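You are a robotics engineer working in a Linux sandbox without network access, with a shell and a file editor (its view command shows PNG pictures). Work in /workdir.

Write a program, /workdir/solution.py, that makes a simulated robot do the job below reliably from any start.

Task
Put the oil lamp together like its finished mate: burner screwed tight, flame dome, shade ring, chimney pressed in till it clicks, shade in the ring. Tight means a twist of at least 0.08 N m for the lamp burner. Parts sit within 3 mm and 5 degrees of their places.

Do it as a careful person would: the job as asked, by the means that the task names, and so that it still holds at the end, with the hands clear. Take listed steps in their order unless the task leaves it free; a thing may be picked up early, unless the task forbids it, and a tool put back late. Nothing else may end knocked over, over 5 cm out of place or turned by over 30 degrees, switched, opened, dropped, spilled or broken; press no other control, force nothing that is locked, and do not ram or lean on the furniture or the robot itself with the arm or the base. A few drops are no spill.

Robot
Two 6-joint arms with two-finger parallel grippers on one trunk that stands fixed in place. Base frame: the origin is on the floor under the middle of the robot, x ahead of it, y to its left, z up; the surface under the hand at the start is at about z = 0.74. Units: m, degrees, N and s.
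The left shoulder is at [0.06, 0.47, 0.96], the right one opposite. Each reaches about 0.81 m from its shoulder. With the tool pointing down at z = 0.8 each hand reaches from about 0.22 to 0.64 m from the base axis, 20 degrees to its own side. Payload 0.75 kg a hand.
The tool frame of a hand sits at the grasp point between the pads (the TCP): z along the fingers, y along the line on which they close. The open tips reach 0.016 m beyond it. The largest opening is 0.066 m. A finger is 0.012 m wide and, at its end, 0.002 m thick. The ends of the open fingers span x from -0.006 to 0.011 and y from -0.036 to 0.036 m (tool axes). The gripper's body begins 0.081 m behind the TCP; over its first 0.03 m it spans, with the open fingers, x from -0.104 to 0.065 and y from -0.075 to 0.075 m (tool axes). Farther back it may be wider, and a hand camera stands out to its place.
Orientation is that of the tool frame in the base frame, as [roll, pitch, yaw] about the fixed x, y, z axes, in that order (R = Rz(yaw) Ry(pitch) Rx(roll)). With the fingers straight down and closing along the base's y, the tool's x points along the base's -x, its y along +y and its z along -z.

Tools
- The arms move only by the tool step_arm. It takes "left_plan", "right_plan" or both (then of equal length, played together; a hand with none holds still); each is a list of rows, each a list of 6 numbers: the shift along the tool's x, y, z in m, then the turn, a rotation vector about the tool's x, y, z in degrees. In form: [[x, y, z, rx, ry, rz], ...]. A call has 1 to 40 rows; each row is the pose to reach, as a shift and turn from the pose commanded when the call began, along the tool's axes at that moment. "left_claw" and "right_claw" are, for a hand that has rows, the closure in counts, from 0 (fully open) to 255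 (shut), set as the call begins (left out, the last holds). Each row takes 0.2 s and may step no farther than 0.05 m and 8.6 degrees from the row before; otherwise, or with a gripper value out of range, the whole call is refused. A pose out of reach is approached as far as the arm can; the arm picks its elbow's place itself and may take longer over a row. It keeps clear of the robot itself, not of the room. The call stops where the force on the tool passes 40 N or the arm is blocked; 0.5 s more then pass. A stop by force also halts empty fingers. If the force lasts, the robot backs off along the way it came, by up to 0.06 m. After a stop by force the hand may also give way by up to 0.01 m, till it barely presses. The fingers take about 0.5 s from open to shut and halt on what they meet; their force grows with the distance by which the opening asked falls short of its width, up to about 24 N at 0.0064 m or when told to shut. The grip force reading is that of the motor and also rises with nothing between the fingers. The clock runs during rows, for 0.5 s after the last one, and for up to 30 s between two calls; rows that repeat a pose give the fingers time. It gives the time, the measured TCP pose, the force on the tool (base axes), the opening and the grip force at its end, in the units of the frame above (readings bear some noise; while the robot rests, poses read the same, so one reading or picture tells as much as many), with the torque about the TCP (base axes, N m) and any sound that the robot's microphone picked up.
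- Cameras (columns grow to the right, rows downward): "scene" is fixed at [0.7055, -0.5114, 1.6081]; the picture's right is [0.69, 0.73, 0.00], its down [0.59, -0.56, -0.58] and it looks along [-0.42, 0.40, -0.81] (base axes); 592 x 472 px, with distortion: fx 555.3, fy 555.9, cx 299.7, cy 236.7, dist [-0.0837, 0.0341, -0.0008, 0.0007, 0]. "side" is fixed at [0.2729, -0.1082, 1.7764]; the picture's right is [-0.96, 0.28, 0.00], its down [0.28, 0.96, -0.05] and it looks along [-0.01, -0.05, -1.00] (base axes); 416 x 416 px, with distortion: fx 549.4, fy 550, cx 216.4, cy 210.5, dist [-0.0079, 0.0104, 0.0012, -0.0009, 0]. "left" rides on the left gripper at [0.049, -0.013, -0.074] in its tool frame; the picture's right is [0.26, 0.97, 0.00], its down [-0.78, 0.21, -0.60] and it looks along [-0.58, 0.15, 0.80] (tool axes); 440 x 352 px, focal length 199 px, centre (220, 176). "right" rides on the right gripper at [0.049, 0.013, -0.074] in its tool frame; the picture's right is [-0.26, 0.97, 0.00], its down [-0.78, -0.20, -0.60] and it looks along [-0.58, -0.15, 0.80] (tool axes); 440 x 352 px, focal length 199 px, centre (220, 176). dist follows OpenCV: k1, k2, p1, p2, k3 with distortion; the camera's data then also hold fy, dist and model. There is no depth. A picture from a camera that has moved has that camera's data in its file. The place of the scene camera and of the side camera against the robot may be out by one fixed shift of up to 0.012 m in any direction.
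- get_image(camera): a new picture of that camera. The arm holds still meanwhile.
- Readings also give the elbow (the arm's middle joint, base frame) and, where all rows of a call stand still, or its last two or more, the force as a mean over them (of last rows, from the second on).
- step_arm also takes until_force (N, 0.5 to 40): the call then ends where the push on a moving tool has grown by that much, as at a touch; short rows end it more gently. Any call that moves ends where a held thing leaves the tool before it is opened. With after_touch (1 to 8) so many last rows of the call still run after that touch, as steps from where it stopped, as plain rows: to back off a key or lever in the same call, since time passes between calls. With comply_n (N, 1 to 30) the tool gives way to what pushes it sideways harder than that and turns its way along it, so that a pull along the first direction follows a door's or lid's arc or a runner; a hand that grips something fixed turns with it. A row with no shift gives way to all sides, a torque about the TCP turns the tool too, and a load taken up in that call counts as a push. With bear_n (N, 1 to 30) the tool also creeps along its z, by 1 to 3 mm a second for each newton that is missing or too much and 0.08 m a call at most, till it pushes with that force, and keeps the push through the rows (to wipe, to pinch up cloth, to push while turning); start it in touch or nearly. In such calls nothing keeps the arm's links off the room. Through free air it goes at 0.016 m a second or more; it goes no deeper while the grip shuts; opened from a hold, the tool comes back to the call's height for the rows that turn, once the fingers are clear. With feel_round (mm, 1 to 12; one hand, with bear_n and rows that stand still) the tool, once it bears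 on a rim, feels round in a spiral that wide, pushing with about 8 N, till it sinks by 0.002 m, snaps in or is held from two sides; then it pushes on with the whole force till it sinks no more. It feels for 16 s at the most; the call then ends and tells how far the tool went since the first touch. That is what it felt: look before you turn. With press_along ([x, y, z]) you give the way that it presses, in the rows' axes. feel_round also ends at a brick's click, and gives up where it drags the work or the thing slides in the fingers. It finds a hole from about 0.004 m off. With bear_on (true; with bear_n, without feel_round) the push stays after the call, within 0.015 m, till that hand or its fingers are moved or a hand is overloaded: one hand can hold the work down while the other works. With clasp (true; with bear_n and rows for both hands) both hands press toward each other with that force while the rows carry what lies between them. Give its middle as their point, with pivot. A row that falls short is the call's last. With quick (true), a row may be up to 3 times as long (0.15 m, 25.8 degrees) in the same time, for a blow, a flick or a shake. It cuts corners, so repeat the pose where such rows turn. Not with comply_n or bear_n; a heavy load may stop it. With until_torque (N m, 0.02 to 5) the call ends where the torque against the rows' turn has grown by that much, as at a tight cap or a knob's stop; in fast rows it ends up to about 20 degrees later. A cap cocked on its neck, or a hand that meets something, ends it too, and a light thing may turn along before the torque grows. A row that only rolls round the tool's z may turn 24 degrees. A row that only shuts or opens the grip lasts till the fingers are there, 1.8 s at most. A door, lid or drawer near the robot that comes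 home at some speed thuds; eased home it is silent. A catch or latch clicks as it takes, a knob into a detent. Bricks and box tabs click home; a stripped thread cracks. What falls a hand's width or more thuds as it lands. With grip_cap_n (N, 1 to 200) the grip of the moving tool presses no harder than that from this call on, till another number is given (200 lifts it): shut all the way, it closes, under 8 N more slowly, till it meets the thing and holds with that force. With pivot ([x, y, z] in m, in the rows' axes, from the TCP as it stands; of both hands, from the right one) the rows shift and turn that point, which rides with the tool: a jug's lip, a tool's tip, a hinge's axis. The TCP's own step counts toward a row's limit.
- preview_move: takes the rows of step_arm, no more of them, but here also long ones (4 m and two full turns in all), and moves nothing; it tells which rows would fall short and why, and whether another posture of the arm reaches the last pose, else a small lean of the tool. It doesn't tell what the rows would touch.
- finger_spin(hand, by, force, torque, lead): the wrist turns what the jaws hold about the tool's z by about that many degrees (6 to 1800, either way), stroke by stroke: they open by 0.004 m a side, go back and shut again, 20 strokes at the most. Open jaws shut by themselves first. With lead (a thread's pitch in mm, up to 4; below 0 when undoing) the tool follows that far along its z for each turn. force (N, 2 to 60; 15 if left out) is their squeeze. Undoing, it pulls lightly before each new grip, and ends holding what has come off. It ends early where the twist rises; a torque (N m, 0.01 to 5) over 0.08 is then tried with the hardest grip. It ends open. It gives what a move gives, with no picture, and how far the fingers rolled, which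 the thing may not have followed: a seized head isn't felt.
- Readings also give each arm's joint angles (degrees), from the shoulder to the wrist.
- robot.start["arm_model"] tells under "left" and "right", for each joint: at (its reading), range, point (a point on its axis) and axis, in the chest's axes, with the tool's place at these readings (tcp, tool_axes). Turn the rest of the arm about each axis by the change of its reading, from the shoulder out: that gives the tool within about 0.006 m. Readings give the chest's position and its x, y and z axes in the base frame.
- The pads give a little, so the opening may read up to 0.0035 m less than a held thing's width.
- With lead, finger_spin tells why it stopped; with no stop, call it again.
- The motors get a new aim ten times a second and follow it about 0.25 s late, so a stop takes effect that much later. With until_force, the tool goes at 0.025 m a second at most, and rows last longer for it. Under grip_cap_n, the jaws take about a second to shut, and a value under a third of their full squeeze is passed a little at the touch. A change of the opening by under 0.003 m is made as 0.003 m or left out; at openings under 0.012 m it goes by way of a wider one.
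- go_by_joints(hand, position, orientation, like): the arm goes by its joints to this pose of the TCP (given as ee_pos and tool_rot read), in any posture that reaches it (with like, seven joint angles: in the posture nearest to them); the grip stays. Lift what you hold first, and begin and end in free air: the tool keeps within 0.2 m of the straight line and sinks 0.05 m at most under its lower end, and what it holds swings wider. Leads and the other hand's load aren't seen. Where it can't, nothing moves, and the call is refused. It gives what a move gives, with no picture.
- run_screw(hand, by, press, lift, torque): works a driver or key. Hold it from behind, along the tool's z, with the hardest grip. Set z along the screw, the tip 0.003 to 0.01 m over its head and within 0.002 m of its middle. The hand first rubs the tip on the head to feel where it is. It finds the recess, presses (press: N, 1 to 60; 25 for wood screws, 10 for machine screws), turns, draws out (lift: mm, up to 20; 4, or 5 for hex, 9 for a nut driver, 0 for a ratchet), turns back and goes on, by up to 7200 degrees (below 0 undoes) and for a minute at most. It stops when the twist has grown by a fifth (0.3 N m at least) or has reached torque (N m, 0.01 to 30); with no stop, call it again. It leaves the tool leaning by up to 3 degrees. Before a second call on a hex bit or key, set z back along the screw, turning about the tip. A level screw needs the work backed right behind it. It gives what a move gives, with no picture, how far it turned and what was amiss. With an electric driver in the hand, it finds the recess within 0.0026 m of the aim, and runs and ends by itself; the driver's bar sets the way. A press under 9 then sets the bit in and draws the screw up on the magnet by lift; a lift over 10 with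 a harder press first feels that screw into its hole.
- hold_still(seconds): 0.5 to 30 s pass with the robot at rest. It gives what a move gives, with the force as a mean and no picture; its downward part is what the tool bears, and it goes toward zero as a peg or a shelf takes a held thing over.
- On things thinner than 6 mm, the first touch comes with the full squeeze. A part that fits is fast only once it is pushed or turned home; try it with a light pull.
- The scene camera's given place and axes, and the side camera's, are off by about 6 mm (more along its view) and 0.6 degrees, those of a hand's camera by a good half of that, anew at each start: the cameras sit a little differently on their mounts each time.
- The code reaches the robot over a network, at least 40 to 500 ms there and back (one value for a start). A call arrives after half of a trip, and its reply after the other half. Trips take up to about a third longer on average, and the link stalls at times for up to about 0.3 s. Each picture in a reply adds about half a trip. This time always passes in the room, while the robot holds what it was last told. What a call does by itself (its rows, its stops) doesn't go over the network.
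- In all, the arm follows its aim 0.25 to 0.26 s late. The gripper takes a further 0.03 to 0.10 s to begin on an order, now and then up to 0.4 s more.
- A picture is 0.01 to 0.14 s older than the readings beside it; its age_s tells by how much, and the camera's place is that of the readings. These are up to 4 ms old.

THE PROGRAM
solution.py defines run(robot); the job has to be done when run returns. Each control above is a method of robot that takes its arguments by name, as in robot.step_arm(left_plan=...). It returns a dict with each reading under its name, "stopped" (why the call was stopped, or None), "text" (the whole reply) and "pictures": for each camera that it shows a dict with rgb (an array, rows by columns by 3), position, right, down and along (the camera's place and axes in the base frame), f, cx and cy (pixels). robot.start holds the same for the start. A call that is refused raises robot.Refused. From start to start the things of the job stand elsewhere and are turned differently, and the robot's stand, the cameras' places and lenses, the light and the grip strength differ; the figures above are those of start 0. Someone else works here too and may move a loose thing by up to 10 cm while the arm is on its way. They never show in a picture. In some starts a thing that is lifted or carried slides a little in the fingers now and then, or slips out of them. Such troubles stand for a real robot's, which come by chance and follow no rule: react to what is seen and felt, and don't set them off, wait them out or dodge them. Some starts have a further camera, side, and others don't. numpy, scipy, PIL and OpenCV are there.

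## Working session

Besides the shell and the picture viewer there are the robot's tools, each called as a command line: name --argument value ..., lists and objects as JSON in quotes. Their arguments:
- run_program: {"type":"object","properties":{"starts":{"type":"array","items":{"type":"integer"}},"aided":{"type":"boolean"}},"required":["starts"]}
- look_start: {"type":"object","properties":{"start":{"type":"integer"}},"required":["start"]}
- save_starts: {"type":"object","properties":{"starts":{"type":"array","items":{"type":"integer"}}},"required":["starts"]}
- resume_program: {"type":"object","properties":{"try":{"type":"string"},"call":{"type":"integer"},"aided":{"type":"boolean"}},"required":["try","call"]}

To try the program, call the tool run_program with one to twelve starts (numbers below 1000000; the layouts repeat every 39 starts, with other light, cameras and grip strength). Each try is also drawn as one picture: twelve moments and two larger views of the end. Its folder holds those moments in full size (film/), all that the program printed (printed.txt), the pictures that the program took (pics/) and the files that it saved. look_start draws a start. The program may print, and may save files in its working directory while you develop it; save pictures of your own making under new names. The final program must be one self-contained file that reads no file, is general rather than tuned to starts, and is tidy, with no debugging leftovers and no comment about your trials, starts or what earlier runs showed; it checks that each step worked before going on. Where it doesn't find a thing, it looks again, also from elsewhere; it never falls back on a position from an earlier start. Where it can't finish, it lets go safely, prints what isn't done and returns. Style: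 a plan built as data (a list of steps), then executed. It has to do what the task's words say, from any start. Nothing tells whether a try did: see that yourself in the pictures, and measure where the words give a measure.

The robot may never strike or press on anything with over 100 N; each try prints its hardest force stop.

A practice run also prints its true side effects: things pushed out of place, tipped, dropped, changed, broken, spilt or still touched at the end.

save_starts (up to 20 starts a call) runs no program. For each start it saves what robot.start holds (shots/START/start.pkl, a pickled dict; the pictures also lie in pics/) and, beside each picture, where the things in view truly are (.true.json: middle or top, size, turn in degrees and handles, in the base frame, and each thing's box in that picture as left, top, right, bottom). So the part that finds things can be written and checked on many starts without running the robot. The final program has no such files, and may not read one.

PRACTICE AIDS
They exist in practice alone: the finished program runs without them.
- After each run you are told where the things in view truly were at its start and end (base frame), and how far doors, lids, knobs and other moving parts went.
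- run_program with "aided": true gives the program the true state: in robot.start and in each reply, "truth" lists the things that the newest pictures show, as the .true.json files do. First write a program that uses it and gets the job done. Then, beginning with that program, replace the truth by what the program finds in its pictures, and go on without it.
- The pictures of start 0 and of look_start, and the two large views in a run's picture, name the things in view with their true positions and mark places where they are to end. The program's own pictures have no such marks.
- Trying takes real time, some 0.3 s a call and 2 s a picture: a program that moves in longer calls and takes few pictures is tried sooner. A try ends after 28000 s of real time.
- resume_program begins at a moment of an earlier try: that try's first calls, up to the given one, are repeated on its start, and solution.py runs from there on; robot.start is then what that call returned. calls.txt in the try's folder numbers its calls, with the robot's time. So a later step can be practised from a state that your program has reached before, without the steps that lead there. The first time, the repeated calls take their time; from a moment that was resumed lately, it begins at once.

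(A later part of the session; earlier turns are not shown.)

```bash
cd /workdir; ls; ls dev src; wc -l src/*.py; cat dev/short.sh; dev/short.sh 023 | head -150
```

```text
dev
out
pics
runs
shots
solution.py
src
src_ctx2
start0
dev:
ba.py
base0.py
cal0.py
cal1.py
e1.py
e2.py
e3.py
e4.py
e5.py
err.py
err2.py
ex1.py
ex2.py
fing.py
fing2.py
fric.py
grid.py
harness.py
kin0.py
last.sh
ld.py
lib0.py
mk.py
mont.py
mring.py
rl.py
short.sh
stiff.py
t_plan.py
t_start.py
tr.py
tt.py
v0.py
viz.py
zo.py

src:
s1_base.py
s2_vision.py
s3_world.py
s4_arm.py
s5_plan.py
s6_job.py
  159 src/s1_base.py
  294 src/s2_vision.py
  429 src/s3_world.py
  268 src/s4_arm.py
  213 src/s5_plan.py
  464 src/s6_job.py
 1827 total
#!/bin/bash
# compact log: short.sh [rundir]
d=${1:-$(ls -d /workdir/runs/* | tail -1)}; [ -d "$d" ] || d=$(ls -d /workdir/runs/$1* | head -1)
sed -E "s/  */ /g; s/ step / /; s/\[ /[/g; s/ \]/]/g; s/, 'grip_cap_n': 200//; s/\{'(right|left)_claw': ([0-9]+)\}/claw\2/; s/ [0-9.]+s ([lr]) n=/ \1/; s/(stopped in row [0-9]+[^;]*);.*/\1/; s/, /,/g; s/gap /g/" $d/log.txt
STEP press the chimney in till it clicks
>> pick chimney ('right',0.57,77,[46.0,49.0,59.0,3.0,52.0,-9.0])
#165 r3 {'grip_cap_n': 200,'right_claw': 62} [222.8 -466.6 1024.] g49.8 F [-0.6,-1.0,-2.3] [0.08,-0.23,0.02]
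#166 l32 [225.7 472.5 1026.9] g62.4 F [5.3,0.0,3.2] [-0.13,-0.26,-0.02]
#167 r32 [485.2 -16.5 830.6] g49.8 F [-11.9,-12.2,1.5] [0.05,-0.04,-0.03]
#168 look right ma:0.96/0.2/0 ch:0.72/1.0/2 | err ch[-4.6 -1.4 0.]
#169 r6 [486.3 -16.6 809.7] g49.8 F [2.2,2.0,3.5] [-0.2,0.18,0.05]
 settle [-0.19 -0.23 -0.78] [-0.13 0.37 0.04] q [46. 51. 60. 3. 50. -9.]
#170 look right ch:0.71/1.0/2 | err ch[-4.7 -1.2 0.]
#171 r8 [486.5 -17.5 766.5] g49.8 F [1.1,1.3,3.1] [-0.17,0.18,0.02]
 settle [-0.07 -0.42 -0.47] [-0.02 -0.08 0.19] q [46. 55. 61. 3. 44. -9.]
#172 look right ch:0.82/1.0/17 | err ch[-5.1 -1.4 0.]
#173 r3 {'grip_cap_n': 4,'right_claw': 255} [485.6 -18.6 763.5] g26.2 F [-6.8,-7.6,3.5] [0.15,-0.22,0.02]
#174 r12 [485.2 -18.9 849.7] g5.0 F [-0.3,0.4,-0.4] [-0.04,0.07,0.02] stopped in row 7 (right hand): the held thing left the tool
PRINT Trouble when I came to press the chimney in till it clicks: the chimney is not between the fingers.
>> recover
#175 r3 {'grip_cap_n': 200,'right_claw': 31} [484.3 -18.3 849.8] g58.0 F [-6.1,-5.5,-1.0] [0.06,-0.2,0.0]
#176 r8 [484.6 -17.1 909.9] g58.0 F [1.1,1.7,-6.1] [0.23,-0.14,-0.04]
#177 look right ma:0.94/0.7/1 | err
search chimney ['right'] True [0.32 0.31 0.16] [0.484,0.014,0.76]
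>> pick chimney ('right',0.37,77,[47.0,47.0,63.0,6.0,51.0,-16.0])
#178 r3 {'grip_cap_n': 200,'right_claw': 62} [484.8 -17.1 912.5] g50.0 F [1.4,0.8,-5.5] [0.08,-0.2,0.01]
#179 352.9s go_b r n=0 [472.5 -18. 828.1] g50.0 F [1.8,1.5,3.9] [-0.16,0.08,0.09]
#180 look right ma:0.97/0.2/1 ch:0.66/1.0/3 | err ch[-4.7 -0.2 0.]
#181 r6 [470.7 -16.5 809.8] g50.0 F [-0.4,0.3,3.8] [-0.19,0.14,0.05]
 settle [-1.05 -0.65 -0.5] [-0.31 0.34 0.07] q [47. 49. 64. 6. 48. -16.]
#182 look right ma:0.93/0.2/0 ch:0.74/1.0/4 | err ch[-4.6 0.1 0.]
#183 r8 [472.7 -15.7 768.] g50.0 F [1.6,0.9,3.0] [-0.16,0.21,0.01]
 settle [0.15 0.05 0.48] [-0.08 0.03 -0.08] q [47. 53. 64. 6. 43. -17.]
#184 look right ch:0.80/1.0/14 | err ch[-5.2 -0.4 0.]
#185 r4 [469.5 -17.9 765.1] g50.0 F [-0.5,-0.6,2.6] [0.02,-0.08,-0.01]
#186 r5 [469.7 -18.4 762.9] g50.0 F [-2.2,-2.2,3.8] [-0.17,0.08,0.09]
#187 r5 [471.8 -17. 764.6] g50.0 F [-0.8,-1.0,1.1] [-0.13,0.07,0.01]
#188 r5 [472.1 -16.7 766.4] g50.0 F [-7.1,-6.7,2.3] [-0.12,0.03,0.04]
 settle [0.69 0.36 -0.29] [0.07 -0. -0.1] q [47. 53. 64. 6. 43. -17.]
#189 look right ch:0.84/1.0/13 | err ch[-5.5 -0.6 0.]
#190 r3 {'grip_cap_n': 4,'right_claw': 255} [472.8 -16. 767.] g26.9 F [-1.1,-0.2,1.7] [-0.09,-0.06,0.0]
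#191 r12 [470.7 -16.8 864.4] g26.6 F [0.6,0.2,-6.4] [0.2,-0.14,-0.06]
#192 r3 {'grip_cap_n': 200,'right_claw': 255} [470.7 -16.7 866.3] g25.9 F [0.0,0.5,-6.9] [0.18,-0.14,-0.06]
in_hand chimney False [0.3 0.36 0.37 0.27 0.13 0.1 0.05 0.08 0.12 0.11 0.07 0.02 0.06 0.16 -0.05 -0.04 -0.02] tilt 0.1 60 lean 20
PRINT Trouble when I came to press the chimney in till it clicks: I cannot see how the chimney hangs.
>> recover
#194 r3 {'grip_cap_n': 200,'right_claw': 255} [471. -16.2 867.6] g25.9 F [0.6,1.6,-6.1] [0.16,-0.13,-0.02]
#195 r8 [469.6 -16.9 913.6] g25.9 F [0.4,1.1,-7.1] [0.2,-0.11,-0.05]
#196 look right ms:0.59/0.2/14 ma:0.74/0.8/11 ch!:0.04/0.8/-1 | err
#197 r21 [298.9 -113. 1016.3] g25.9 F [-0.5,-1.0,2.3] [0.16,-0.03,-0.02]
#198 look right fo:0.96/0.2/0 ri:0.86/0.6/3 sh:0.98/0.4/0 bu:0.90/0.2/0 ch!:0.03/0.8/-1 ma:0.85/0.5/0 do:0.71/0.9/1 | err fo[-5.9 -0. 0.] do[-6.1 0.3 -0.4]t1.7/0 ri[-6.3 -1. -0.9]t0.8/0 sh[-5.6 0.2 0.5] bu[-5.8 0. 1.1]t1.4/0
in_hand chimney False [0.11 0.09 0.21 0.14 0.16 0.11 0.02 0.04 0.07 0.04 0.02 0.02 0.13 -0.02 -0.06 -0.03 -0.05] tilt 0.4 61 lean 20
>> align right chimney 0.033
#199 r7 [300.1 -113.2 993.1] g25.9 F [1.5,1.1,3.7] [-0.25,0.11,0.06]
#200 r3 [299.7 -113.3 992.1] g25.9 F [0.6,0.8,4.6] [-0.26,0.1,0.05]
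#201 r3 [299.8 -113.6 991.3] g25.9 F [0.9,0.4,4.7] [-0.29,0.07,0.03]
#202 r2 [299.9 -113.7 990.7] g25.9 F [1.7,0.7,3.4] [-0.2,0.17,0.0]
 settle [0.28 -0.73 1.44] [0.08 -0.32 0.17] q [55. 2. 104. 2. 54. -6.]
#203 look right fo:0.88/0.2/0 ri:0.80/0.7/3 sh:0.96/0.3/0 ch!:0.04/0.8/-1 ma:0.84/0.4/0 do:0.80/1.0/1 | err fo[-5.7 -0. 0.] do[-5.9 0.3 -0.4]t1.7/0 ri[-6. -0.8 -1.]t0.4/0 sh[-5.5 0.2 0.5]
in_hand chimney False [0.23 0.08 0.2 0.26 0.17 0.1 0.06 0.04 0.06 0.06 0.01 -0.02 0.1 0.02 -0. 0.01 -0.03] tilt 0.3 60 lean 20
>> align right chimney 0.018
#204 r6 [301. -112.8 975.8] g25.9 F [1.3,1.2,3.7] [-0.24,0.11,0.05]
#205 r2 [300.8 -112.7 974.3] g25.9 F [0.0,0.8,4.0] [-0.26,0.12,0.05]
 settle [0.08 0.45 0.15] [0.09 -0.3 0.12] q [56. 3. 106. 2. 51. -6.]
#206 look right fo:0.92/0.2/0 ri:0.81/0.7/2 sh:0.95/0.3/0 ch!:0.03/0.8/-1 ma:0.91/0.3/0 do:0.80/1.0/1 | err fo[-5.7 -0. 0.] do[-5.8 0.2 -0.4]t1.7/0 ri[-6. -0.7 -1.]t0.1/0 sh[-5.5 0.1 0.5]
in_hand chimney False [0.09 0.06 0.19 0.25 0.12 0.1 0.04 0.02 0.06 0.03 -0.01 -0.02 -0. 0.06 -0.07 -0.01 -0.04] tilt 0.4 60 lean 20
MARK offered chimney 206
#207 r7 [300.8 -113.1 953.8] g25.9 F [0.9,1.6,4.0] [-0.27,0.09,0.06]
 misfit [0.17 -0.62 -1.95] 0.3
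#208 r5 [298.6 -118.4 945.6] g25.9 F [0.1,-0.3,1.9] [0.22,-0.06,-0.04]
 press 6 moved [-0.08 0.44 0.66 -0.38 0.69 0.03] lag [-0.07 0.28 0.05 0.06 -0.17 -0.09]
#209 r5 [294.6 -127.7 931.2] g25.9 F [0.1,-1.7,1.8] [0.2,-0.07,-0.03]
 press 11 moved [-0. 1.05 0.93 -0.9 1.28 0.52] lag [0.01 0.44 -0.09 -0.24 0.03 0.41]
#210 r5 [290.3 -134.6 919.] g25.7 F [2.1,1.6,6.8] [0.34,-0.29,0.02]
 press 16 moved [0.1 0.87 0.93 -0.51 0.74 -0.] lag [0.12 -0.14 -0.43 0.13 -0.58 -0.11]
#211 r5 [284.9 -144.5 902.] g25.6 F [1.0,1.4,7.7] [0.3,-0.21,0.01]
 press 21 moved [0.01 1.47 1.15 -0.59 0.87 -0.04] lag [0.02 0.08 -0.52 0.01 -0.39 -0.15]
#212 r5 [278.7 -156.4 881.3] g25.6 F [-0.1,-0.8,6.6] [0.35,-0.18,0.0]
 press 26 moved [-0.02 1.97 1.42 -0.61 0.64 0.34] lag [-0.01 0.26 -0.46 -0.21 -0. 0.23]
#213 r5 [270.4 -169.3 862.] g25.5 F [-1.6,-2.6,12.1] [-0.15,0.12,-0.05]
 press 31 moved [-0.1 1.68 1.87 -0.08 0.16 0.15] lag [-0.08 -0.31 -0.12 0.03 0.62 0.06]
#214 r5 [264.4 -179.1 842.6] g25.7 F [-1.8,-3.9,14.3] [0.39,-0.15,-0.03]
 press 36 moved [-0.11 1.81 1.91 0. -1.42 -0.03] lag [-0.1 -0.39 -0.12 0.08 0.35 -0.05]
#215 r5 [257.3 -189.5 819.2] g25.9 F [-0.2,-2.8,5.1] [0.27,-0.17,-0.02]
 press 41 moved [0. 2.4 2.3 -0.03 -2.59 0.] lag [0.02 -0.04 0.24 0.03 0.17 0.04]
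>> leave right chimney font
#216 r5 [257. -189.9 817.6] g25.9 F [1.0,2.0,4.3] [0.05,-0.06,0.02]
 press 0 moved [-0. 0.05 0.28 0.02 -0.48 0.03] lag [0.01 0.45 0.19 0.01 -0.06 -0.09]
#217 r3 {'grip_cap_n': 200,'right_claw': 62} [257. -190. 817.5] g49.9 F [0.1,0.1,0.6] [0.03,-0.03,-0.01]
#218 r11 [254.9 -189.2 908.5] g49.9 F [0.6,0.2,-7.0] [0.15,-0.21,0.04]
#219 look right ri!:0.00/0.7/-1 fo!:0.00/0.8/-1 sh:0.92/0.6/1 do!:0.00/0.9/-1 ch:0.55/0.3/11 | err sh[-5.3 0.2 0.5] ch[-24.6 -36.5 -12.9]t26.8/139
PRINT Trouble when I came to press the chimney in till it clicks: the chimney does not sit right.
>> recover
#220 r3 {'grip_cap_n': 200,'right_claw': 31} [254.7 -188.9 909.1] g57.9 F [0.2,-0.3,-5.9] [0.18,-0.19,0.01]
#221 r8 [253.9 -189.6 957.6] g57.9 F [1.3,1.5,-6.3] [0.19,-0.15,-0.04]
#222 look right ri!:0.00/0.9/-1 fo!:0.00/1.0/-1 sh:0.90/0.7/0 ms:0.93/0.3/2 ma:0.96/0.4/1 do!:0.00/0.9/-1 | err sh[-5.2 0.3 0.5]
>> pick chimney ('right',0.45,23,[57.0,10.0,113.0,-2.0,60.0,-9.0])
#223 r3 {'grip_cap_n': 200,'right_claw': 62} [254.2 -189.2 958.6] g49.9 F [1.0,1.6,-4.5] [0.08,-0.11,-0.01]
#224 r3 [259.1 -174.6 884.2] g49.9 F [0.7,1.2,4.2] [-0.1,0.17,-0.07]
#225 look right ri!:0.00/0.6/-1 fo!:0.00/0.5/-1 sh:0.99/0.5/0 do!:0.00/0.8/-1 | err sh[-5.2 0.2 0.5]
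#226 look scene ms:0.79/1.0/0 ma:0.87/0.8/2 sh:0.92/1.0/0 fo!:0.00/0.9/-1 ch!:0.00/0.7/-1 | err sh[-5.2 0.4 0.5]
#227 look side ms:0.94/1.0/1 ma:0.90/0.8/0 sh:0.94/1.0/0 | err sh[-5.2 0.3 0.5]
search font ['right','scene','side'] True [0.75 0.74 -0.44] [0.307,-0.098,0.788]
PRINT Trouble when I came to press the chimney in till it clicks: the chimney is not where it was.
>> recover
#228 r3 {'grip_cap_n': 200,'right_claw': 31} [258.6 -175.1 881.1] g57.9 F [-2.5,-3.2,0.5] [0.25,-0.16,-0.06]
#229 r8 [257.1 -174.7 929.4] g57.9 F [0.6,1.8,-6.3] [0.19,-0.12,0.0]
#230 look right fo:0.81/0.8/1 fo:0.90/0.8/1 ri:0.85/0.9/3 sh:0.93/0.8/0 bu:0.87/0.5/2 do:0.66/0.7/1 | err fo[-5.4 0.1 -0.] do[-4.6 1.3 -0.5]t1.8/0 ri[-5.6 -0.4 -0.9]t0.1/0 sh[-5.3 0.4 0.5] bu[-5.4 0.1 1.]t1.4/0
search chimney ['right'] True [0.24 0.21 0.17] [0.276,-0.156,0.76]
>> pick chimney ('right',3.74,77,[43.0,8.0,133.0,43.0,30.0,-51.0])
#231 r3 {'grip_cap_n': 200,'right_claw': 62} [256.3 -173.6 931.1] g49.9 F [0.3,1.4,-4.3] [0.06,-0.12,0.01]
#232 r9 [270.9 -186.1 836.] g49.9 F [2.0,1.5,3.0] [-0.08,0.17,0.14]
#233 look right fo!:0.33/0.9/-1 ri:0.82/0.6/1 bu:0.87/0.2/3 ms:0.79/0.2/1 do:0.86/0.8/4 ch!:0.58/0.9/4 | err do[-4.5 1.2 -0.6]t1.6/0 ri[-5.6 -0.5 -0.9]t0.1/0 bu[-5.3 -0.1 1.1]t1.5/0
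#234 look scene ms:0.78/1.0/0 ma:0.88/0.8/1 fo:0.90/0.9/0 sh:0.92/1.0/0 ri:0.77/0.8/0 bu:0.73/0.4/0 do:0.81/0.9/0 | err fo[-5.5 -0.2 0.] do[-4.6 1.1 -0.6]t1.7/0 ri[-5.7 -0.6 -0.9]t0.2/0 sh[-5.2 0.4 0.5] bu[-5.4 -0.2 1.1]t1.5/0
#235 look side ms:0.92/1.0/1 ma:0.88/0.8/0 fo:0.70/0.4/0 sh:0.96/1.0/0 ri:0.91/0.9/1 do:0.64/0.8/0 ch:0.74/0.2/0 | err fo[-5.5 -0.2 0.] do[-4.6 1. -0.6]t1.6/0 ri[-5.7 -0.6 -1.]t0.2/0 sh[-5.2 0.4 0.5] ch[3.6 6.1 -29.]
PRINT Trouble when I came to press the chimney in till it clicks: the chimney is not where it was.
>> recover
#236 r3 {'grip_cap_n': 200,'right_claw': 31} [271.1 -186.5 835.2] g57.9 F [2.0,0.3,3.8] [-0.05,0.15,0.16]
#237 r8 [270.4 -187. 883.7] g57.9 F [0.3,0.7,-7.5] [0.12,-0.19,-0.12]
#238 look right sh:0.98/0.2/1 fo:0.55/0.9/2 ri:0.82/0.8/2 ms:0.90/0.4/1 bu:0.85/0.5/1 do:0.85/0.7/0 | err fo[-5.4 -0.1 0.] do[-4.5 1.2 -0.6]t1.6/0 ri[-5.6 -0.4 -0.7]t0.1/0 sh[-5. 0.3 0.5] bu[-5.3 -0.1 1.1]t1.4/0
search chimney ['right'] True [0.28 0.22 0.18] [0.268,-0.159,0.794]
>> pick chimney ('right',0.38,10,[56.0,4.0,116.0,0.0,50.0,-1.0])
#239 r3 {'grip_cap_n': 200,'right_claw': 62} [270.3 -185.7 885.6] g49.9 F [3.4,2.7,-3.5] [-0.08,0.2,0.09]
#240 r6 [271.4 -156.7 909.5] g49.9 F [-5.1,-7.4,-1.1] [0.24,-0.07,-0.03]
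#241 look right fo:0.63/0.8/1 ri:0.80/0.7/3 sh:0.95/0.6/0 bu:0.82/0.5/1 do:0.84/0.7/1 ch!:0.23/0.7/-1 | err fo[-5.4 0. 0.] do[-4.5 1.3 -0.6]t1.6/0 ri[-5.4 -0.2 -0.7]t0.1/0 sh[-5.1 0.4 0.5] bu[-5.2 0. 1.1]t1.4/0
#242 look scene ms:0.79/1.0/0 ma:0.86/0.8/1 fo:0.92/0.9/0 sh:0.92/1.0/0 ri:0.81/0.9/1 bu:0.83/0.4/0 do:0.79/0.9/0 | err fo[-5.5 -0. 0.] do[-4.6 1.3 -0.6]t1.6/0 ri[-5.6 -0.2 -0.7]t0.1/0 sh[-5.2 0.4 0.5] bu[-5.4 -0. 1.1]t1.4/0
#243 look side ms:0.92/1.0/0 ma:0.88/0.8/0 sh:0.96/1.0/0 ri:0.86/0.5/0 | err ri[-5.6 -0.3 -0.7]t0.1/0 sh[-5.1 0.4 0.5]
search chimney ['right','scene','side'] True [0.2 0.07 0.] [0.272,-0.152,0.76]
>> pick chimney ('right',3.23,77,[43.0,9.0,132.0,42.0,33.0,-56.0])
#244 r3 {'grip_cap_n': 200,'right_claw': 62} [272.3 -155.7 910.4] g49.9 F [-3.4,-4.6,0.5] [0.18,-0.09,0.0]
#245 r8 [269.4 -184.1 836.2] g49.9 F [1.6,1.0,4.4] [-0.03,0.12,0.17]
#246 look right ch:0.66/0.7/0 fo!:0.33/0.9/-1 ri:0.86/0.7/1 bu:0.77/0.2/3 do:0.84/0.7/3 ch:0.54/0.9/3 | err do[-4.5 1.1 -0.7]t1.5/0 ri[-5.5 -0.5 -0.8]t0.2/0 bu[-5.3 -0.3 1.1]t1.4/0 ch[0.2 9.7 -29.]
#247 r7 [269.5 -185.8 810.3] g49.9 F [1.0,0.1,4.1] [-0.04,0.17,0.2]
 settle [1.11 0.46 1.41] [-0.12 -0.32 -0.27] q [43. 13. 132. 47. 29. -62.]
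#248 look right fo!:0.13/0.9/-1 ri:0.90/0.5/1 bu:0.93/0.2/1 do:0.91/0.7/0 ch!:0.64/0.9/0 | err do[-4.5 1. -0.7]t1.5/0 ri[-5.5 -0.6 -0.7]t0.2/0 bu[-5.2 -0.4 1.1]t1.4/0
#249 look scene ms:0.80/1.0/0 ma:0.86/0.8/1 fo:0.91/0.9/0 sh:0.93/1.0/0 ri:0.78/0.6/0 bu:0.85/0.4/0 do:0.75/0.7/0 | err fo[-5.4 -0.4 0.] do[-4.5 1. -0.7]t1.5/0 ri[-5.5 -0.6 -0.8]t0.2/0 sh[-5.1 0.3 0.5] bu[-5.3 -0.4 1.1]t1.4/0
#250 look side ms:0.92/1.0/1 ma:0.89/0.8/0 fo:0.68/0.4/0 sh:0.94/1.0/0 ri:0.86/0.8/1 do:0.61/0.8/0 | err fo[-5.4 -0.4 0.] do[-4.5 1. -0.7]t1.5/0 ri[-5.5 -0.6 -0.8]t0.2/0 sh[-5. 0.4 0.5]
search chimney ['right','scene','side'] True [0.12 0.02 0.] [0.28,-0.143,0.76]
PRINT Trouble when I came to press the chimney in till it clicks: the chimney is not where it was.
>> recover
#251 r3 {'grip_cap_n': 200,'right_claw': 31} [269. -186.4 809.7] g57.9 F [-0.9,-0.7,3.0] [-0.06,-0.08,0.06]
#252 r8 [269.4 -186.5 858.9] g57.9 F [-0.9,0.7,-7.7] [0.1,-0.19,-0.18]
#253 look right ch!:0.48/0.9/-1 fo!:0.47/0.9/-1 ri:0.83/0.9/0 bu:0.86/0.4/2 do:0.92/0.7/0 | err do[-4.4 1.1 -0.7]t1.4/0 ri[-5.4 -0.5 -0.7]t0.2/0 bu[-5.2 -0.3 1.]t1.4/0
search chimney ['right'] True [0.33 0.23 0.05] [0.267,-0.162,0.794]
>> pick chimney ('right',0.36,10,[56.0,4.0,117.0,1.0,50.0,-6.0])
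#254 r3 {'grip_cap_n': 200,'right_claw': 62} [269.8 -184.7 860.9] g49.9 F [-0.3,1.8,-4.7] [-0.01,-0.22,-0.03]
#255 r10 [271. -158.5 911.3] g49.9 F [-1.9,-5.7,1.9] [-0.03,0.08,-0.03]
#256 look right fo:0.75/0.8/1 ri:0.82/0.7/2 sh:0.99/0.5/0 bu:0.84/0.5/1 do:0.80/0.7/1 ch:0.54/1.0/3 | err fo[-5.4 -0.2 -0.] do[-4.5 1.1 -0.7]t1.4/0 ri[-5.4 -0.3 -0.7]t0.2/0 sh[-5.1 0.3 0.5] bu[-5.2 -0.2 1.]t1.4/0 ch[-0.2 15.5 5.]
>> pick chimney ('right',1.89,20,[56.0,1.0,122.0,3.0,37.0,-7.0])
#257 r3 {'grip_cap_n': 200,'right_claw': 62} [271.1 -158.3 911.3] g49.9 F [-1.9,-4.1,1.4] [-0.01,0.1,-0.06]
#258 r3 [275.5 -146.3 909.] g49.9 F [7.0,8.7,-1.1] [-0.12,0.16,0.02]
#259 look right fo:0.69/0.8/0 sh:0.98/0.3/0 ri:0.80/0.7/1 bu:0.86/0.5/1 ch!:0.49/1.0/-1 do:0.67/0.7/1 | err fo[-5.5 -0.2 -0.] do[-4.6 1.1 -0.7]t1.4/0 ri[-5.5 -0.3 -0.7]t0.2/0 sh[-5.2 0.2 0.5] bu[-5.3 -0.2 1.]t1.4/0
#260 look scene ms:0.79/1.0/0 ma:0.87/0.8/1 fo:0.92/0.9/0 sh:0.92/1.0/0 ri:0.81/0.9/1 bu:0.83/0.4/0 do:0.80/0.8/0 | err fo[-5.5 -0.3 -0.] do[-4.7 1.1 -0.7]t1.4/0 ri[-5.6 -0.3 -0.7]t0.2/0 sh[-5.2 0.2 0.5] bu[-5.4 -0.3 1.]t1.4/0
#261 look side ms:0.94/1.0/0 ma:0.89/0.8/0 fo:0.61/0.1/0 sh:0.95/1.0/0 ri:0.85/0.6/0 do:0.54/0.4/0 | err fo[-5.5 -0.3 -0.] do[-4.7 1. -0.7]t1.5/0 ri[-5.6 -0.3 -0.7]t0.2/0 sh[-5.2 0.3 0.5]
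```

```bash
cd /workdir; cat src/s6_job.py
```

```text
# ---------------------------------------------------------------- the job

LOOKOUTS = [PARKED + [turn, out, -out, 0, 0, 0] for turn, out in ((60, 10), (45, 35), (10, 30))]
PUSH = 0.005
SCREW_PUSH, TIGHT = 16, 0.1
OVER_WHEEL = 0.0145
LIGHT_GRIP = 4
TRIES = 7


class Job:
    """The skills of which the plan is made."""

    def __init__(self, robot):
        self.arms = Arms(robot)
        self.world = self.arms.world
        self.planner = Planner(self.world)
        self.views = []

    # Looking.

    def look(self, *cameras):
        """Takes new pictures; returns the things seen in them, and those that weren't where they should be."""
        world, seen, missed, self.views = self.world, set(), set(), []
        for name, body in world.bodies.items():
            world.loosen(name, spread(0.3, 0.5) if body.parent in HANDS else 0 if body.parent else NUDGE / 900)
        for camera in cameras:
            self.views.append(self.arms.picture(camera))
            for name, found in world.observe(self.views[-1]).items():
                if found is not None:
                    (seen if found else missed).add(name)
        seen |= {world.bodies[name].parent for name in seen}
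        return seen, missed - seen

    def watch(self, hand):
        """Looks from a hand, and seeks anew whatever has been moved; returns the things seen."""
        world, (seen, missed) = self.world, self.look(hand)
        views, held = self.views, self.arms.held(hand)
        if held in missed and world.find_in_hand(views[0], held, FINGERTIP - Z * 0.005):
            seen.add(held)
        strays = {name for name in missed if world.bodies[name].parent is None} - {'mate'}
        if strays:
            strays -= self.look(*self.arms.cameras)[0]
            self.views = views + self.views
        for name in strays:
            world.lost.add(name)
            if world.search(name, self.views) and world.track(views[0], name):
                seen.add(name)
            world.lost.discard(name)
        return seen

    def see(self, hand, name):
        if name not in self.watch(hand):
            if self.world.bodies[name].parent not in HANDS:
                self.world.lost.add(name)
            raise Trouble(f'the {name} is not where it was')

    def seek(self, name):
        """Looks for a thing in the latest pictures: on the table, and on the lamp if it was last there."""
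        world = self.world
        near = (name in PARTS and name in world.bodies and 'font' in world.known()
                and norm((world.middle(name) - world.middle('font'))[:2]) < 0.06)
        return world.search(name, self.views) or near and world.search_lamp(name, self.views)

    def find(self, *names):
        """Seeks what is missing of these: with the fixed cameras, with the arms out of their way, from the hands."""
        arms, world = self.arms, self.world

        def missing():
            return [name for name in ('mate', 'shade', 'font', *PARTS[:-1]) if name not in world.known()]

        free = [hand for hand in HANDS if not arms.held(hand)]
        stands = [(None, None)] + [(hand, q) for hand in free[::-1] for q in LOOKOUTS]
        for hand, q in stands:
            if not set(names) & set(missing()):
                break
            for other in free:
                arms.park(other) if other != hand else arms.travel(hand, q)
            self.look(*arms.cameras, *([hand] if hand else []))
            for name in missing():
                self.seek(name)
        return not set(names) & set(missing())

    def need(self, *names):
        if not self.find(*names):
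            raise Trouble(f"could not find the {' or the '.join(set(names) - set(self.world.known()))}")

    # Taking and leaving.

    def approach(self, hand, posture):
        for other in HANDS:
            if other != hand:
                self.arms.park(other)
        self.arms.travel(hand, posture)

    def close_in(self, hand, name, grasp, rise, within, height):
        """Brings the open fingers to so far above a grasp, looking after each move."""
        world = self.world
        for _ in range(3):
            before = world.middle(name)
            self.arms.settle(hand, shifted(world.frame(name) @ grasp, Z * rise), FINGERTIP, within, height)
            self.see(hand, name)
            if norm(world.middle(name) - before) > 0.012:
                raise Trouble(f'the {name} has been moved')
            off = carry(world.frame(name) @ grasp, FINGERTIP) + Z * rise - carry(world.frame(hand), FINGERTIP)
            if norm(off[:2]) < within + 0.0005 and abs(off[2]) < height + 0.0005:
                break

    def close(self, hand, name, force=200):
        """Shuts the fingers on a part, which centres it between them."""
        world = self.world
        self.arms.grip(hand, 0, force)
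        held = world.within(name, hand)
        nearest = carry(held, Z * carry(inverse(held), FINGERTIP)[2])
        world.put(name, hand, shifted(held, -Y * nearest[1]), spread([1.5, 0.5, 1.5], [1.5, 3, 1.5]))
        self.arms.feel(hand)

    def pick(self, name, way):
        """Takes a part up; False if a first look calls for another way."""
        arms, world, hand = self.arms, self.world, way.hand
        arms.grip(hand, HOLDS[name].opening)
        self.approach(hand, way.posture)
        self.see(hand, name)
        if name in RODS and name not in world.turn_known and world.tilt(name) < 20:
            world.find_turn(self.views[0], name)
            return False
        twist = change(way.frame, world.frame(name))
        if norm(twist[:3]) > 0.015 or norm(twist[3:]) > 0.15:
            return False
        top = carry(world.frame(name), SHAPES[name].points())[:, 2].max()
        above = top - carry(world.frame(name) @ way.grasp, FINGERTIP)[2] + 0.008
        self.close_in(hand, name, way.grasp, min(above, 0.045), 0.0015, 0.003)
        self.close_in(hand, name, way.grasp, 0, 0.001, 0.0012)
        if name == 'chimney' and world.tilt(name) > 20:
            self.swing_up(hand, name)
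        else:
            on_table = world.bodies[name].parent is None
            self.close(hand, name)
            self.watch(hand)
            self.lift(hand, 0.04 if on_table else None)
        self.watch(hand)
        return True

    def swing_up(self, hand, name):
        """Lifts a lying part by one end with a light grip, so that it comes to hang, and then grips it hard."""
        world = self.world
        self.close(hand, name, LIGHT_GRIP)
        self.lift(hand, HOLDS[name].waist + 0.012)
        self.arms.grip(hand, 0)
        hanging = inverse(carried(name, world.frame(name), world.within(hand, name)))
        world.put(name, hand, hanging, spread(2, 3))
        if not world.find_in_hand(self.arms.picture(hand), name, carry(hanging, Z * HOLDS[name].waist)):
            raise Trouble(f'I cannot see how the {name} hangs')

    def bring(self, hand, name, frame):
        """Moves a held part straight to a frame, or against what is in its way."""
        tool = frame @ inverse(self.world.within(name, hand))
        return self.arms.follow(hand, self.arms.line(hand, tool, step=0.006))

    def leave(self, hand, name, parent, rise=None):
        """Opens the fingers, leaving their part on the table or on the lamp, and lifts them."""
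        world = self.world
        self.press(hand, name, 0)
        if parent:
            world.mount(name)
        else:
            world.lay(name, world.frame(name), NUDGE / 2)
        self.arms.grip(hand, HOLDS[name].opening)
        self.lift(hand, rise)

    def lift(self, hand, rise=None, least=0.025):
        """Lifts a hand straight up: by so much, or till it and its load are above the things next to them."""
        arms, world, tool = self.arms, self.world, self.world.frame(hand)
        if rise is None:
            low = carry(tool, np.vstack([FINGERTIP, *arms.load(hand)]))[:, 2].min()
            tops = [carry(world.frame(name), world.bodies[name].shape.points())[:, 2].max() for name in world.known()
                    if name != arms.held(hand) and norm((world.middle(name) - tool[:3, 3])[:2]) < 0.06]
            rise = max(max(tops, default=TABLE) + 0.012 - low, least)
        for share in (1, 0.75, 0.5, 0.25):
            goal = shifted(tool, Z * rise * share)
            q = posture_near(hand, goal, world.posture(hand))
            if q is not None and leeway(q) > -5:
                stop = arms.follow(hand, arms.line(hand, goal))
                if stop:
                    raise Trouble(f'the {hand} arm was stopped: {stop}')
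                break

    def set_down(self, hand, name, shun=None):
        """Sets a held part down on a free place."""
        world, planner = self.world, self.planner
        way = planner.onto_table(hand, name, world.within(hand, name), planner.places(hand, name, shun))
        if way.cost == np.inf:
            raise Trouble(f'there is no place for the {name}')
        self.approach(hand, way.posture)
        self.watch(hand)
        if clearance(carry(way.frame, SHAPES[name].points()), world.obstacles(name), 0) < 0.01:
            raise Trouble(f'the place for the {name} has been taken')
        self.arms.slide(hand, shifted(way.frame, Z * 0.012) @ inverse(world.within(name, hand)))
        self.watch(hand)
        self.bring(hand, name, shifted(way.frame, -Z * 0.003))
        self.leave(hand, name, None)
        self.see(hand, name)

    def move(self, name, shun=None):
        """Carries a part to a handier place."""
        for _ in range(4):
            way = self.planner.relay(name, shun)
            if way.cost == np.inf:
                break
            if self.pick(name, way):
                return self.set_down(way.hand, name, shun)
        raise Trouble(f'there is no way to move the {name}')

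    def fetch(self, name):
        """Gets a part into a hand that can put it on the lamp, by way of other places if need be."""
        world, planner = self.world, self.planner
        for _ in range(9):
            self.need('font', name)
            hand = world.bodies[name].parent
            if hand in HANDS:
                way = planner.onto_lamp(hand, name, world.within(hand, name), world.frame('font'))
                if way.cost < np.inf:
                    return way
                self.set_down(hand, name)
                continue
            way, straight = planner.route(name)
            if way.cost == np.inf:
                blocker = planner.blocker(name)
                if not blocker:
                    break
                self.move(blocker, world.middle(blocker))
            elif self.pick(name, way) and not straight:
                self.set_down(way.hand, name)
        raise Trouble(f'there is no way to take the {name}')

    # At the lamp.

    def aim(self, name, rise, aside=(0, 0)):
        """A held part's frame when it is upright so far above its seat."""
        part, seat = self.world.frame(name), self.world.frame('font') @ pose([*aside, SEAT[name] + rise])
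        return pose(seat[:3, 3], cv2.Rodrigues(np.cross(part[:3, 2], seat[:3, 2]))[0] @ part[:3, :3])

    def misfit(self, name):
        """How far a part is off the lamp's axis, above its seat, and askew."""
        frame = self.world.within(name, 'font')
        return norm(frame[:2, 3]), frame[2, 3] - SEAT[name], angle(frame[:3, 2], Z)

    def sits(self, name, slack):
        """Whether a part is on the lamp, straight and at most so far above its seat."""
        self.need('font', name)
        aside, rise, askew = self.misfit(name)
        return self.world.bodies[name].parent == 'font' and aside < 0.0025 and -0.003 < rise < slack and askew < 4

    def take_seated(self, name):
        """Takes hold of the burner where it sits in the font; returns the hand."""
        way = cheapest(self.planner.onto_lamp(hand, name, upright_grasp(name, 0, 0), self.world.frame('font'))
                       for hand in HANDS)
        if way.cost == np.inf:
            raise Trouble(f'there is no way to take the {name}')
        self.arms.grip(way.hand, OPEN)
        self.approach(way.hand, way.posture)
        self.regrip(way.hand)
        return way.hand

    def align(self, hand, name, rise):
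        world = self.world
        for _ in range(4):
            before, held = world.middle('font'), world.within(name, hand)
            self.arms.settle(hand, self.aim(name, rise) @ inverse(held), held[:3, 3])
            if 'font' not in self.watch(hand) and 'font' not in self.look(*self.arms.cameras)[0]:
                world.lost.add('font')
            if 'font' in world.lost or norm(world.middle('font') - before) > 0.012:
                raise Trouble('the font has been moved')
            if self.misfit(name)[0] < 0.001 and self.misfit(name)[2] < 2:
                break

    def offer(self, name):
        """Fetches a part and lines it up just above its seat; returns the hand."""
        way = self.fetch(name)
        self.approach(way.hand, way.posture)
        before = self.world.middle('font')
        self.watch(way.hand)
        if norm(self.world.middle('font') - before) > 0.025:
            raise Trouble('the font has been moved')
        for rise in HOLDS[name].rises:
            self.align(way.hand, name, rise)
        return way.hand

    def sink(self, hand, name, depth):
        """Lowers a held part with a light push, feeling round if it stays more than so far above its seat."""
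        self.bring(hand, name, self.aim(name, depth - PUSH))
        for radius in (0.001, 0.002, 0.003):
            if self.misfit(name)[1] < depth + 0.002:
                return
            back = inverse(self.world.within(name, hand))
            rise = self.misfit(name)[1] - PUSH
            ring = [self.aim(name, rise, spin(Z, turn)[:2, 0] * radius) @ back for turn in range(0, 361, 45)]
            self.arms.follow(hand, self.arms.line(hand, *ring))
            self.bring(hand, name, self.aim(name, max(depth, self.misfit(name)[1] - 0.004) - PUSH))
        if self.misfit(name)[1] > depth + 0.003:
            raise Trouble(f'the {name} does not go down onto its seat')

    def check_seat(self, hand, name):
        self.see(hand, name)
        if not self.sits(name, 0.0025):
            raise Trouble(f'the {name} does not sit right')

    def press(self, hand, name, force):
        return self.arms.press(hand, force, self.world.within(name, hand)[:3, 3])

    def twist(self, hand, name, degrees, **options):
        """Turns a held part clockwise about its own axis, keeping up the push."""
        arms, held = self.arms, self.world.within(name, hand)
        path = [arms.command[hand]]
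        start = forward(hand, path[0]) @ held
        for turn in np.linspace(0, degrees, int(degrees / 7.8) + 2)[1:]:
            q = posture_near(hand, start @ pose(axes=spin(Z, -turn)) @ inverse(held), path[-1])
            if q is None:
                raise Trouble('the turn leaves the reach of the arm')
            path.append(q)
        return arms.send(hand, path[1:], **options)

    def regrip(self, hand):
        """Lets go of the burner, winds the wrist back and takes it again."""
        arms, world = self.arms, self.world
        if arms.held(hand):
            self.leave(hand, 'burner', 'font', 0.03 - carry(world.within(hand, 'burner'), FINGERTIP)[2])
        world.put('burner', 'font', pose(Z * (SEAT['burner'] + 0.002)), spread([0.5, 0.5, 1.5], 1))
        arms.send(hand, np.linspace(arms.command[hand], [*arms.command[hand][:5], -155 * MIRROR[hand]], 16)[1:])
        self.see(hand, 'burner')
        grasp = upright_grasp('burner', 0, heading_of(world.within(hand, 'burner')[:3, 1]) - 90)
        arms.settle(hand, shifted(world.frame('burner') @ grasp, Z * OVER_WHEEL), FINGERTIP, 0.001, 0.0015)
        self.close(hand, 'burner')

    # The steps.

    def survey(self, _):
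        for hand in HANDS:
            if not self.arms.in_step[hand]:
                self.arms.picture(hand)
                self.arms.jump(hand, PARKED)
        self.find('mate', 'font', *PARTS)
        self.need('font')

    def place_font(self, name):
        self.need(name)
        if not self.planner.workable(self.world.frame(name)) or self.planner.crowded():
            self.move(name)

    def screw_in(self, name):
        arms, stops = self.arms, 0
        if self.sits(name, 0.006):
            hand = self.take_seated(name)
        else:
            hand = self.offer(name)
            self.sink(hand, name, 0.005)
        for _ in range(14):
            if MIRROR[hand] * arms.command[hand][5] > 60:
                self.regrip(hand)
            self.press(hand, name, SCREW_PUSH)
            stop = self.twist(hand, name, 135 - MIRROR[hand] * arms.command[hand][5], until_torque=TIGHT)
            stops = stops + 1 if stop and 'torque' in stop else 0
            if stops == 2:
                break
        self.leave(hand, name, 'font')
        self.check_seat(hand, name)
        if stops < 2:
            raise Trouble(f'the {name} does not get tight')

    def set_on(self, name):
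        if not self.sits(name, 0.002):
            hand = self.offer(name)
            self.sink(hand, name, 0)
            self.leave(hand, name, 'font')
            self.check_seat(hand, name)

    def press_in(self, name):
        arms, hand = self.arms, self.offer(name)
        arms.sounds = ''
        self.bring(hand, name, self.aim(name, -0.002))
        for force in range(6, 46, 5):
            if 'click' in arms.sounds or self.press(hand, name, force):
                break
        self.leave(hand, name, 'font')
        self.check_seat(hand, name)

    def finish(self, _):
        for hand in HANDS:
            self.arms.park(hand)

    # When something goes wrong.

    def recover(self):
        """Keeps what is safely held, leaves what is on the lamp there, lifts the hands and seeks what was lost."""
        arms, world = self.arms, self.world
        for hand in HANDS:
            if arms.held(hand):
                with suppress(Trouble):
                    arms.grip(hand, 0)
            name = arms.held(hand)
            if name in PARTS and 'font' in world.known() and self.misfit(name)[0] < 0.006 and self.misfit(name)[1] < 0.006:
                self.leave(hand, name, 'font')
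            elif world.frame(hand)[2, 3] < TABLE + 0.26:
                if not name:
                    arms.grip(hand, max(world.gap[hand], 0.058))
                self.lift(hand, least=0.05)
            else:
                continue
            self.look(hand)
            for name in sorted(world.lost):
                self.seek(name)

    def attempt(self, step):
        """Does a step, and tries again after trouble; tells whether it is done."""
        for tries in range(TRIES):
            try:
                if tries:
                    self.recover()
                step.skill(self, step.part)
                return True
            except Trouble as trouble:
                print(f'Trouble when I came to {step.words}: {trouble}.')
        return False

    def give_up(self):
        """Puts down what is held and clears the hands."""
        with suppress(Trouble):
            self.recover()
        for hand in HANDS:
            with suppress(Trouble):
                if self.arms.held(hand):
                    self.set_down(hand, self.arms.held(hand))
                self.arms.park(hand)


@dataclass(frozen=True)
class Step:
    words: str
    skill: callable
    part: str = None


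PLAN = [
    Step('find the parts', Job.survey),
    Step('stand the font within reach', Job.place_font, 'font'),
    Step('screw the burner tight', Job.screw_in, 'burner'),
    Step('set the flame dome on the burner', Job.set_on, 'dome'),
    Step('set the shade ring on the burner', Job.set_on, 'ring'),
    Step('press the chimney in till it clicks', Job.press_in, 'chimney'),
    Step('set the shade in the ring', Job.set_on, 'shade'),
    Step('clear the hands and check the lamp', Job.finish),
]


def run(robot):
    job = Job(robot)
    for number, step in enumerate(PLAN):
        if not job.attempt(step):
            job.give_up()
            print('Not done: ' + '; '.join(left.words for left in PLAN[number:]) + '.')
            return
    print('The lamp is put together.')
```

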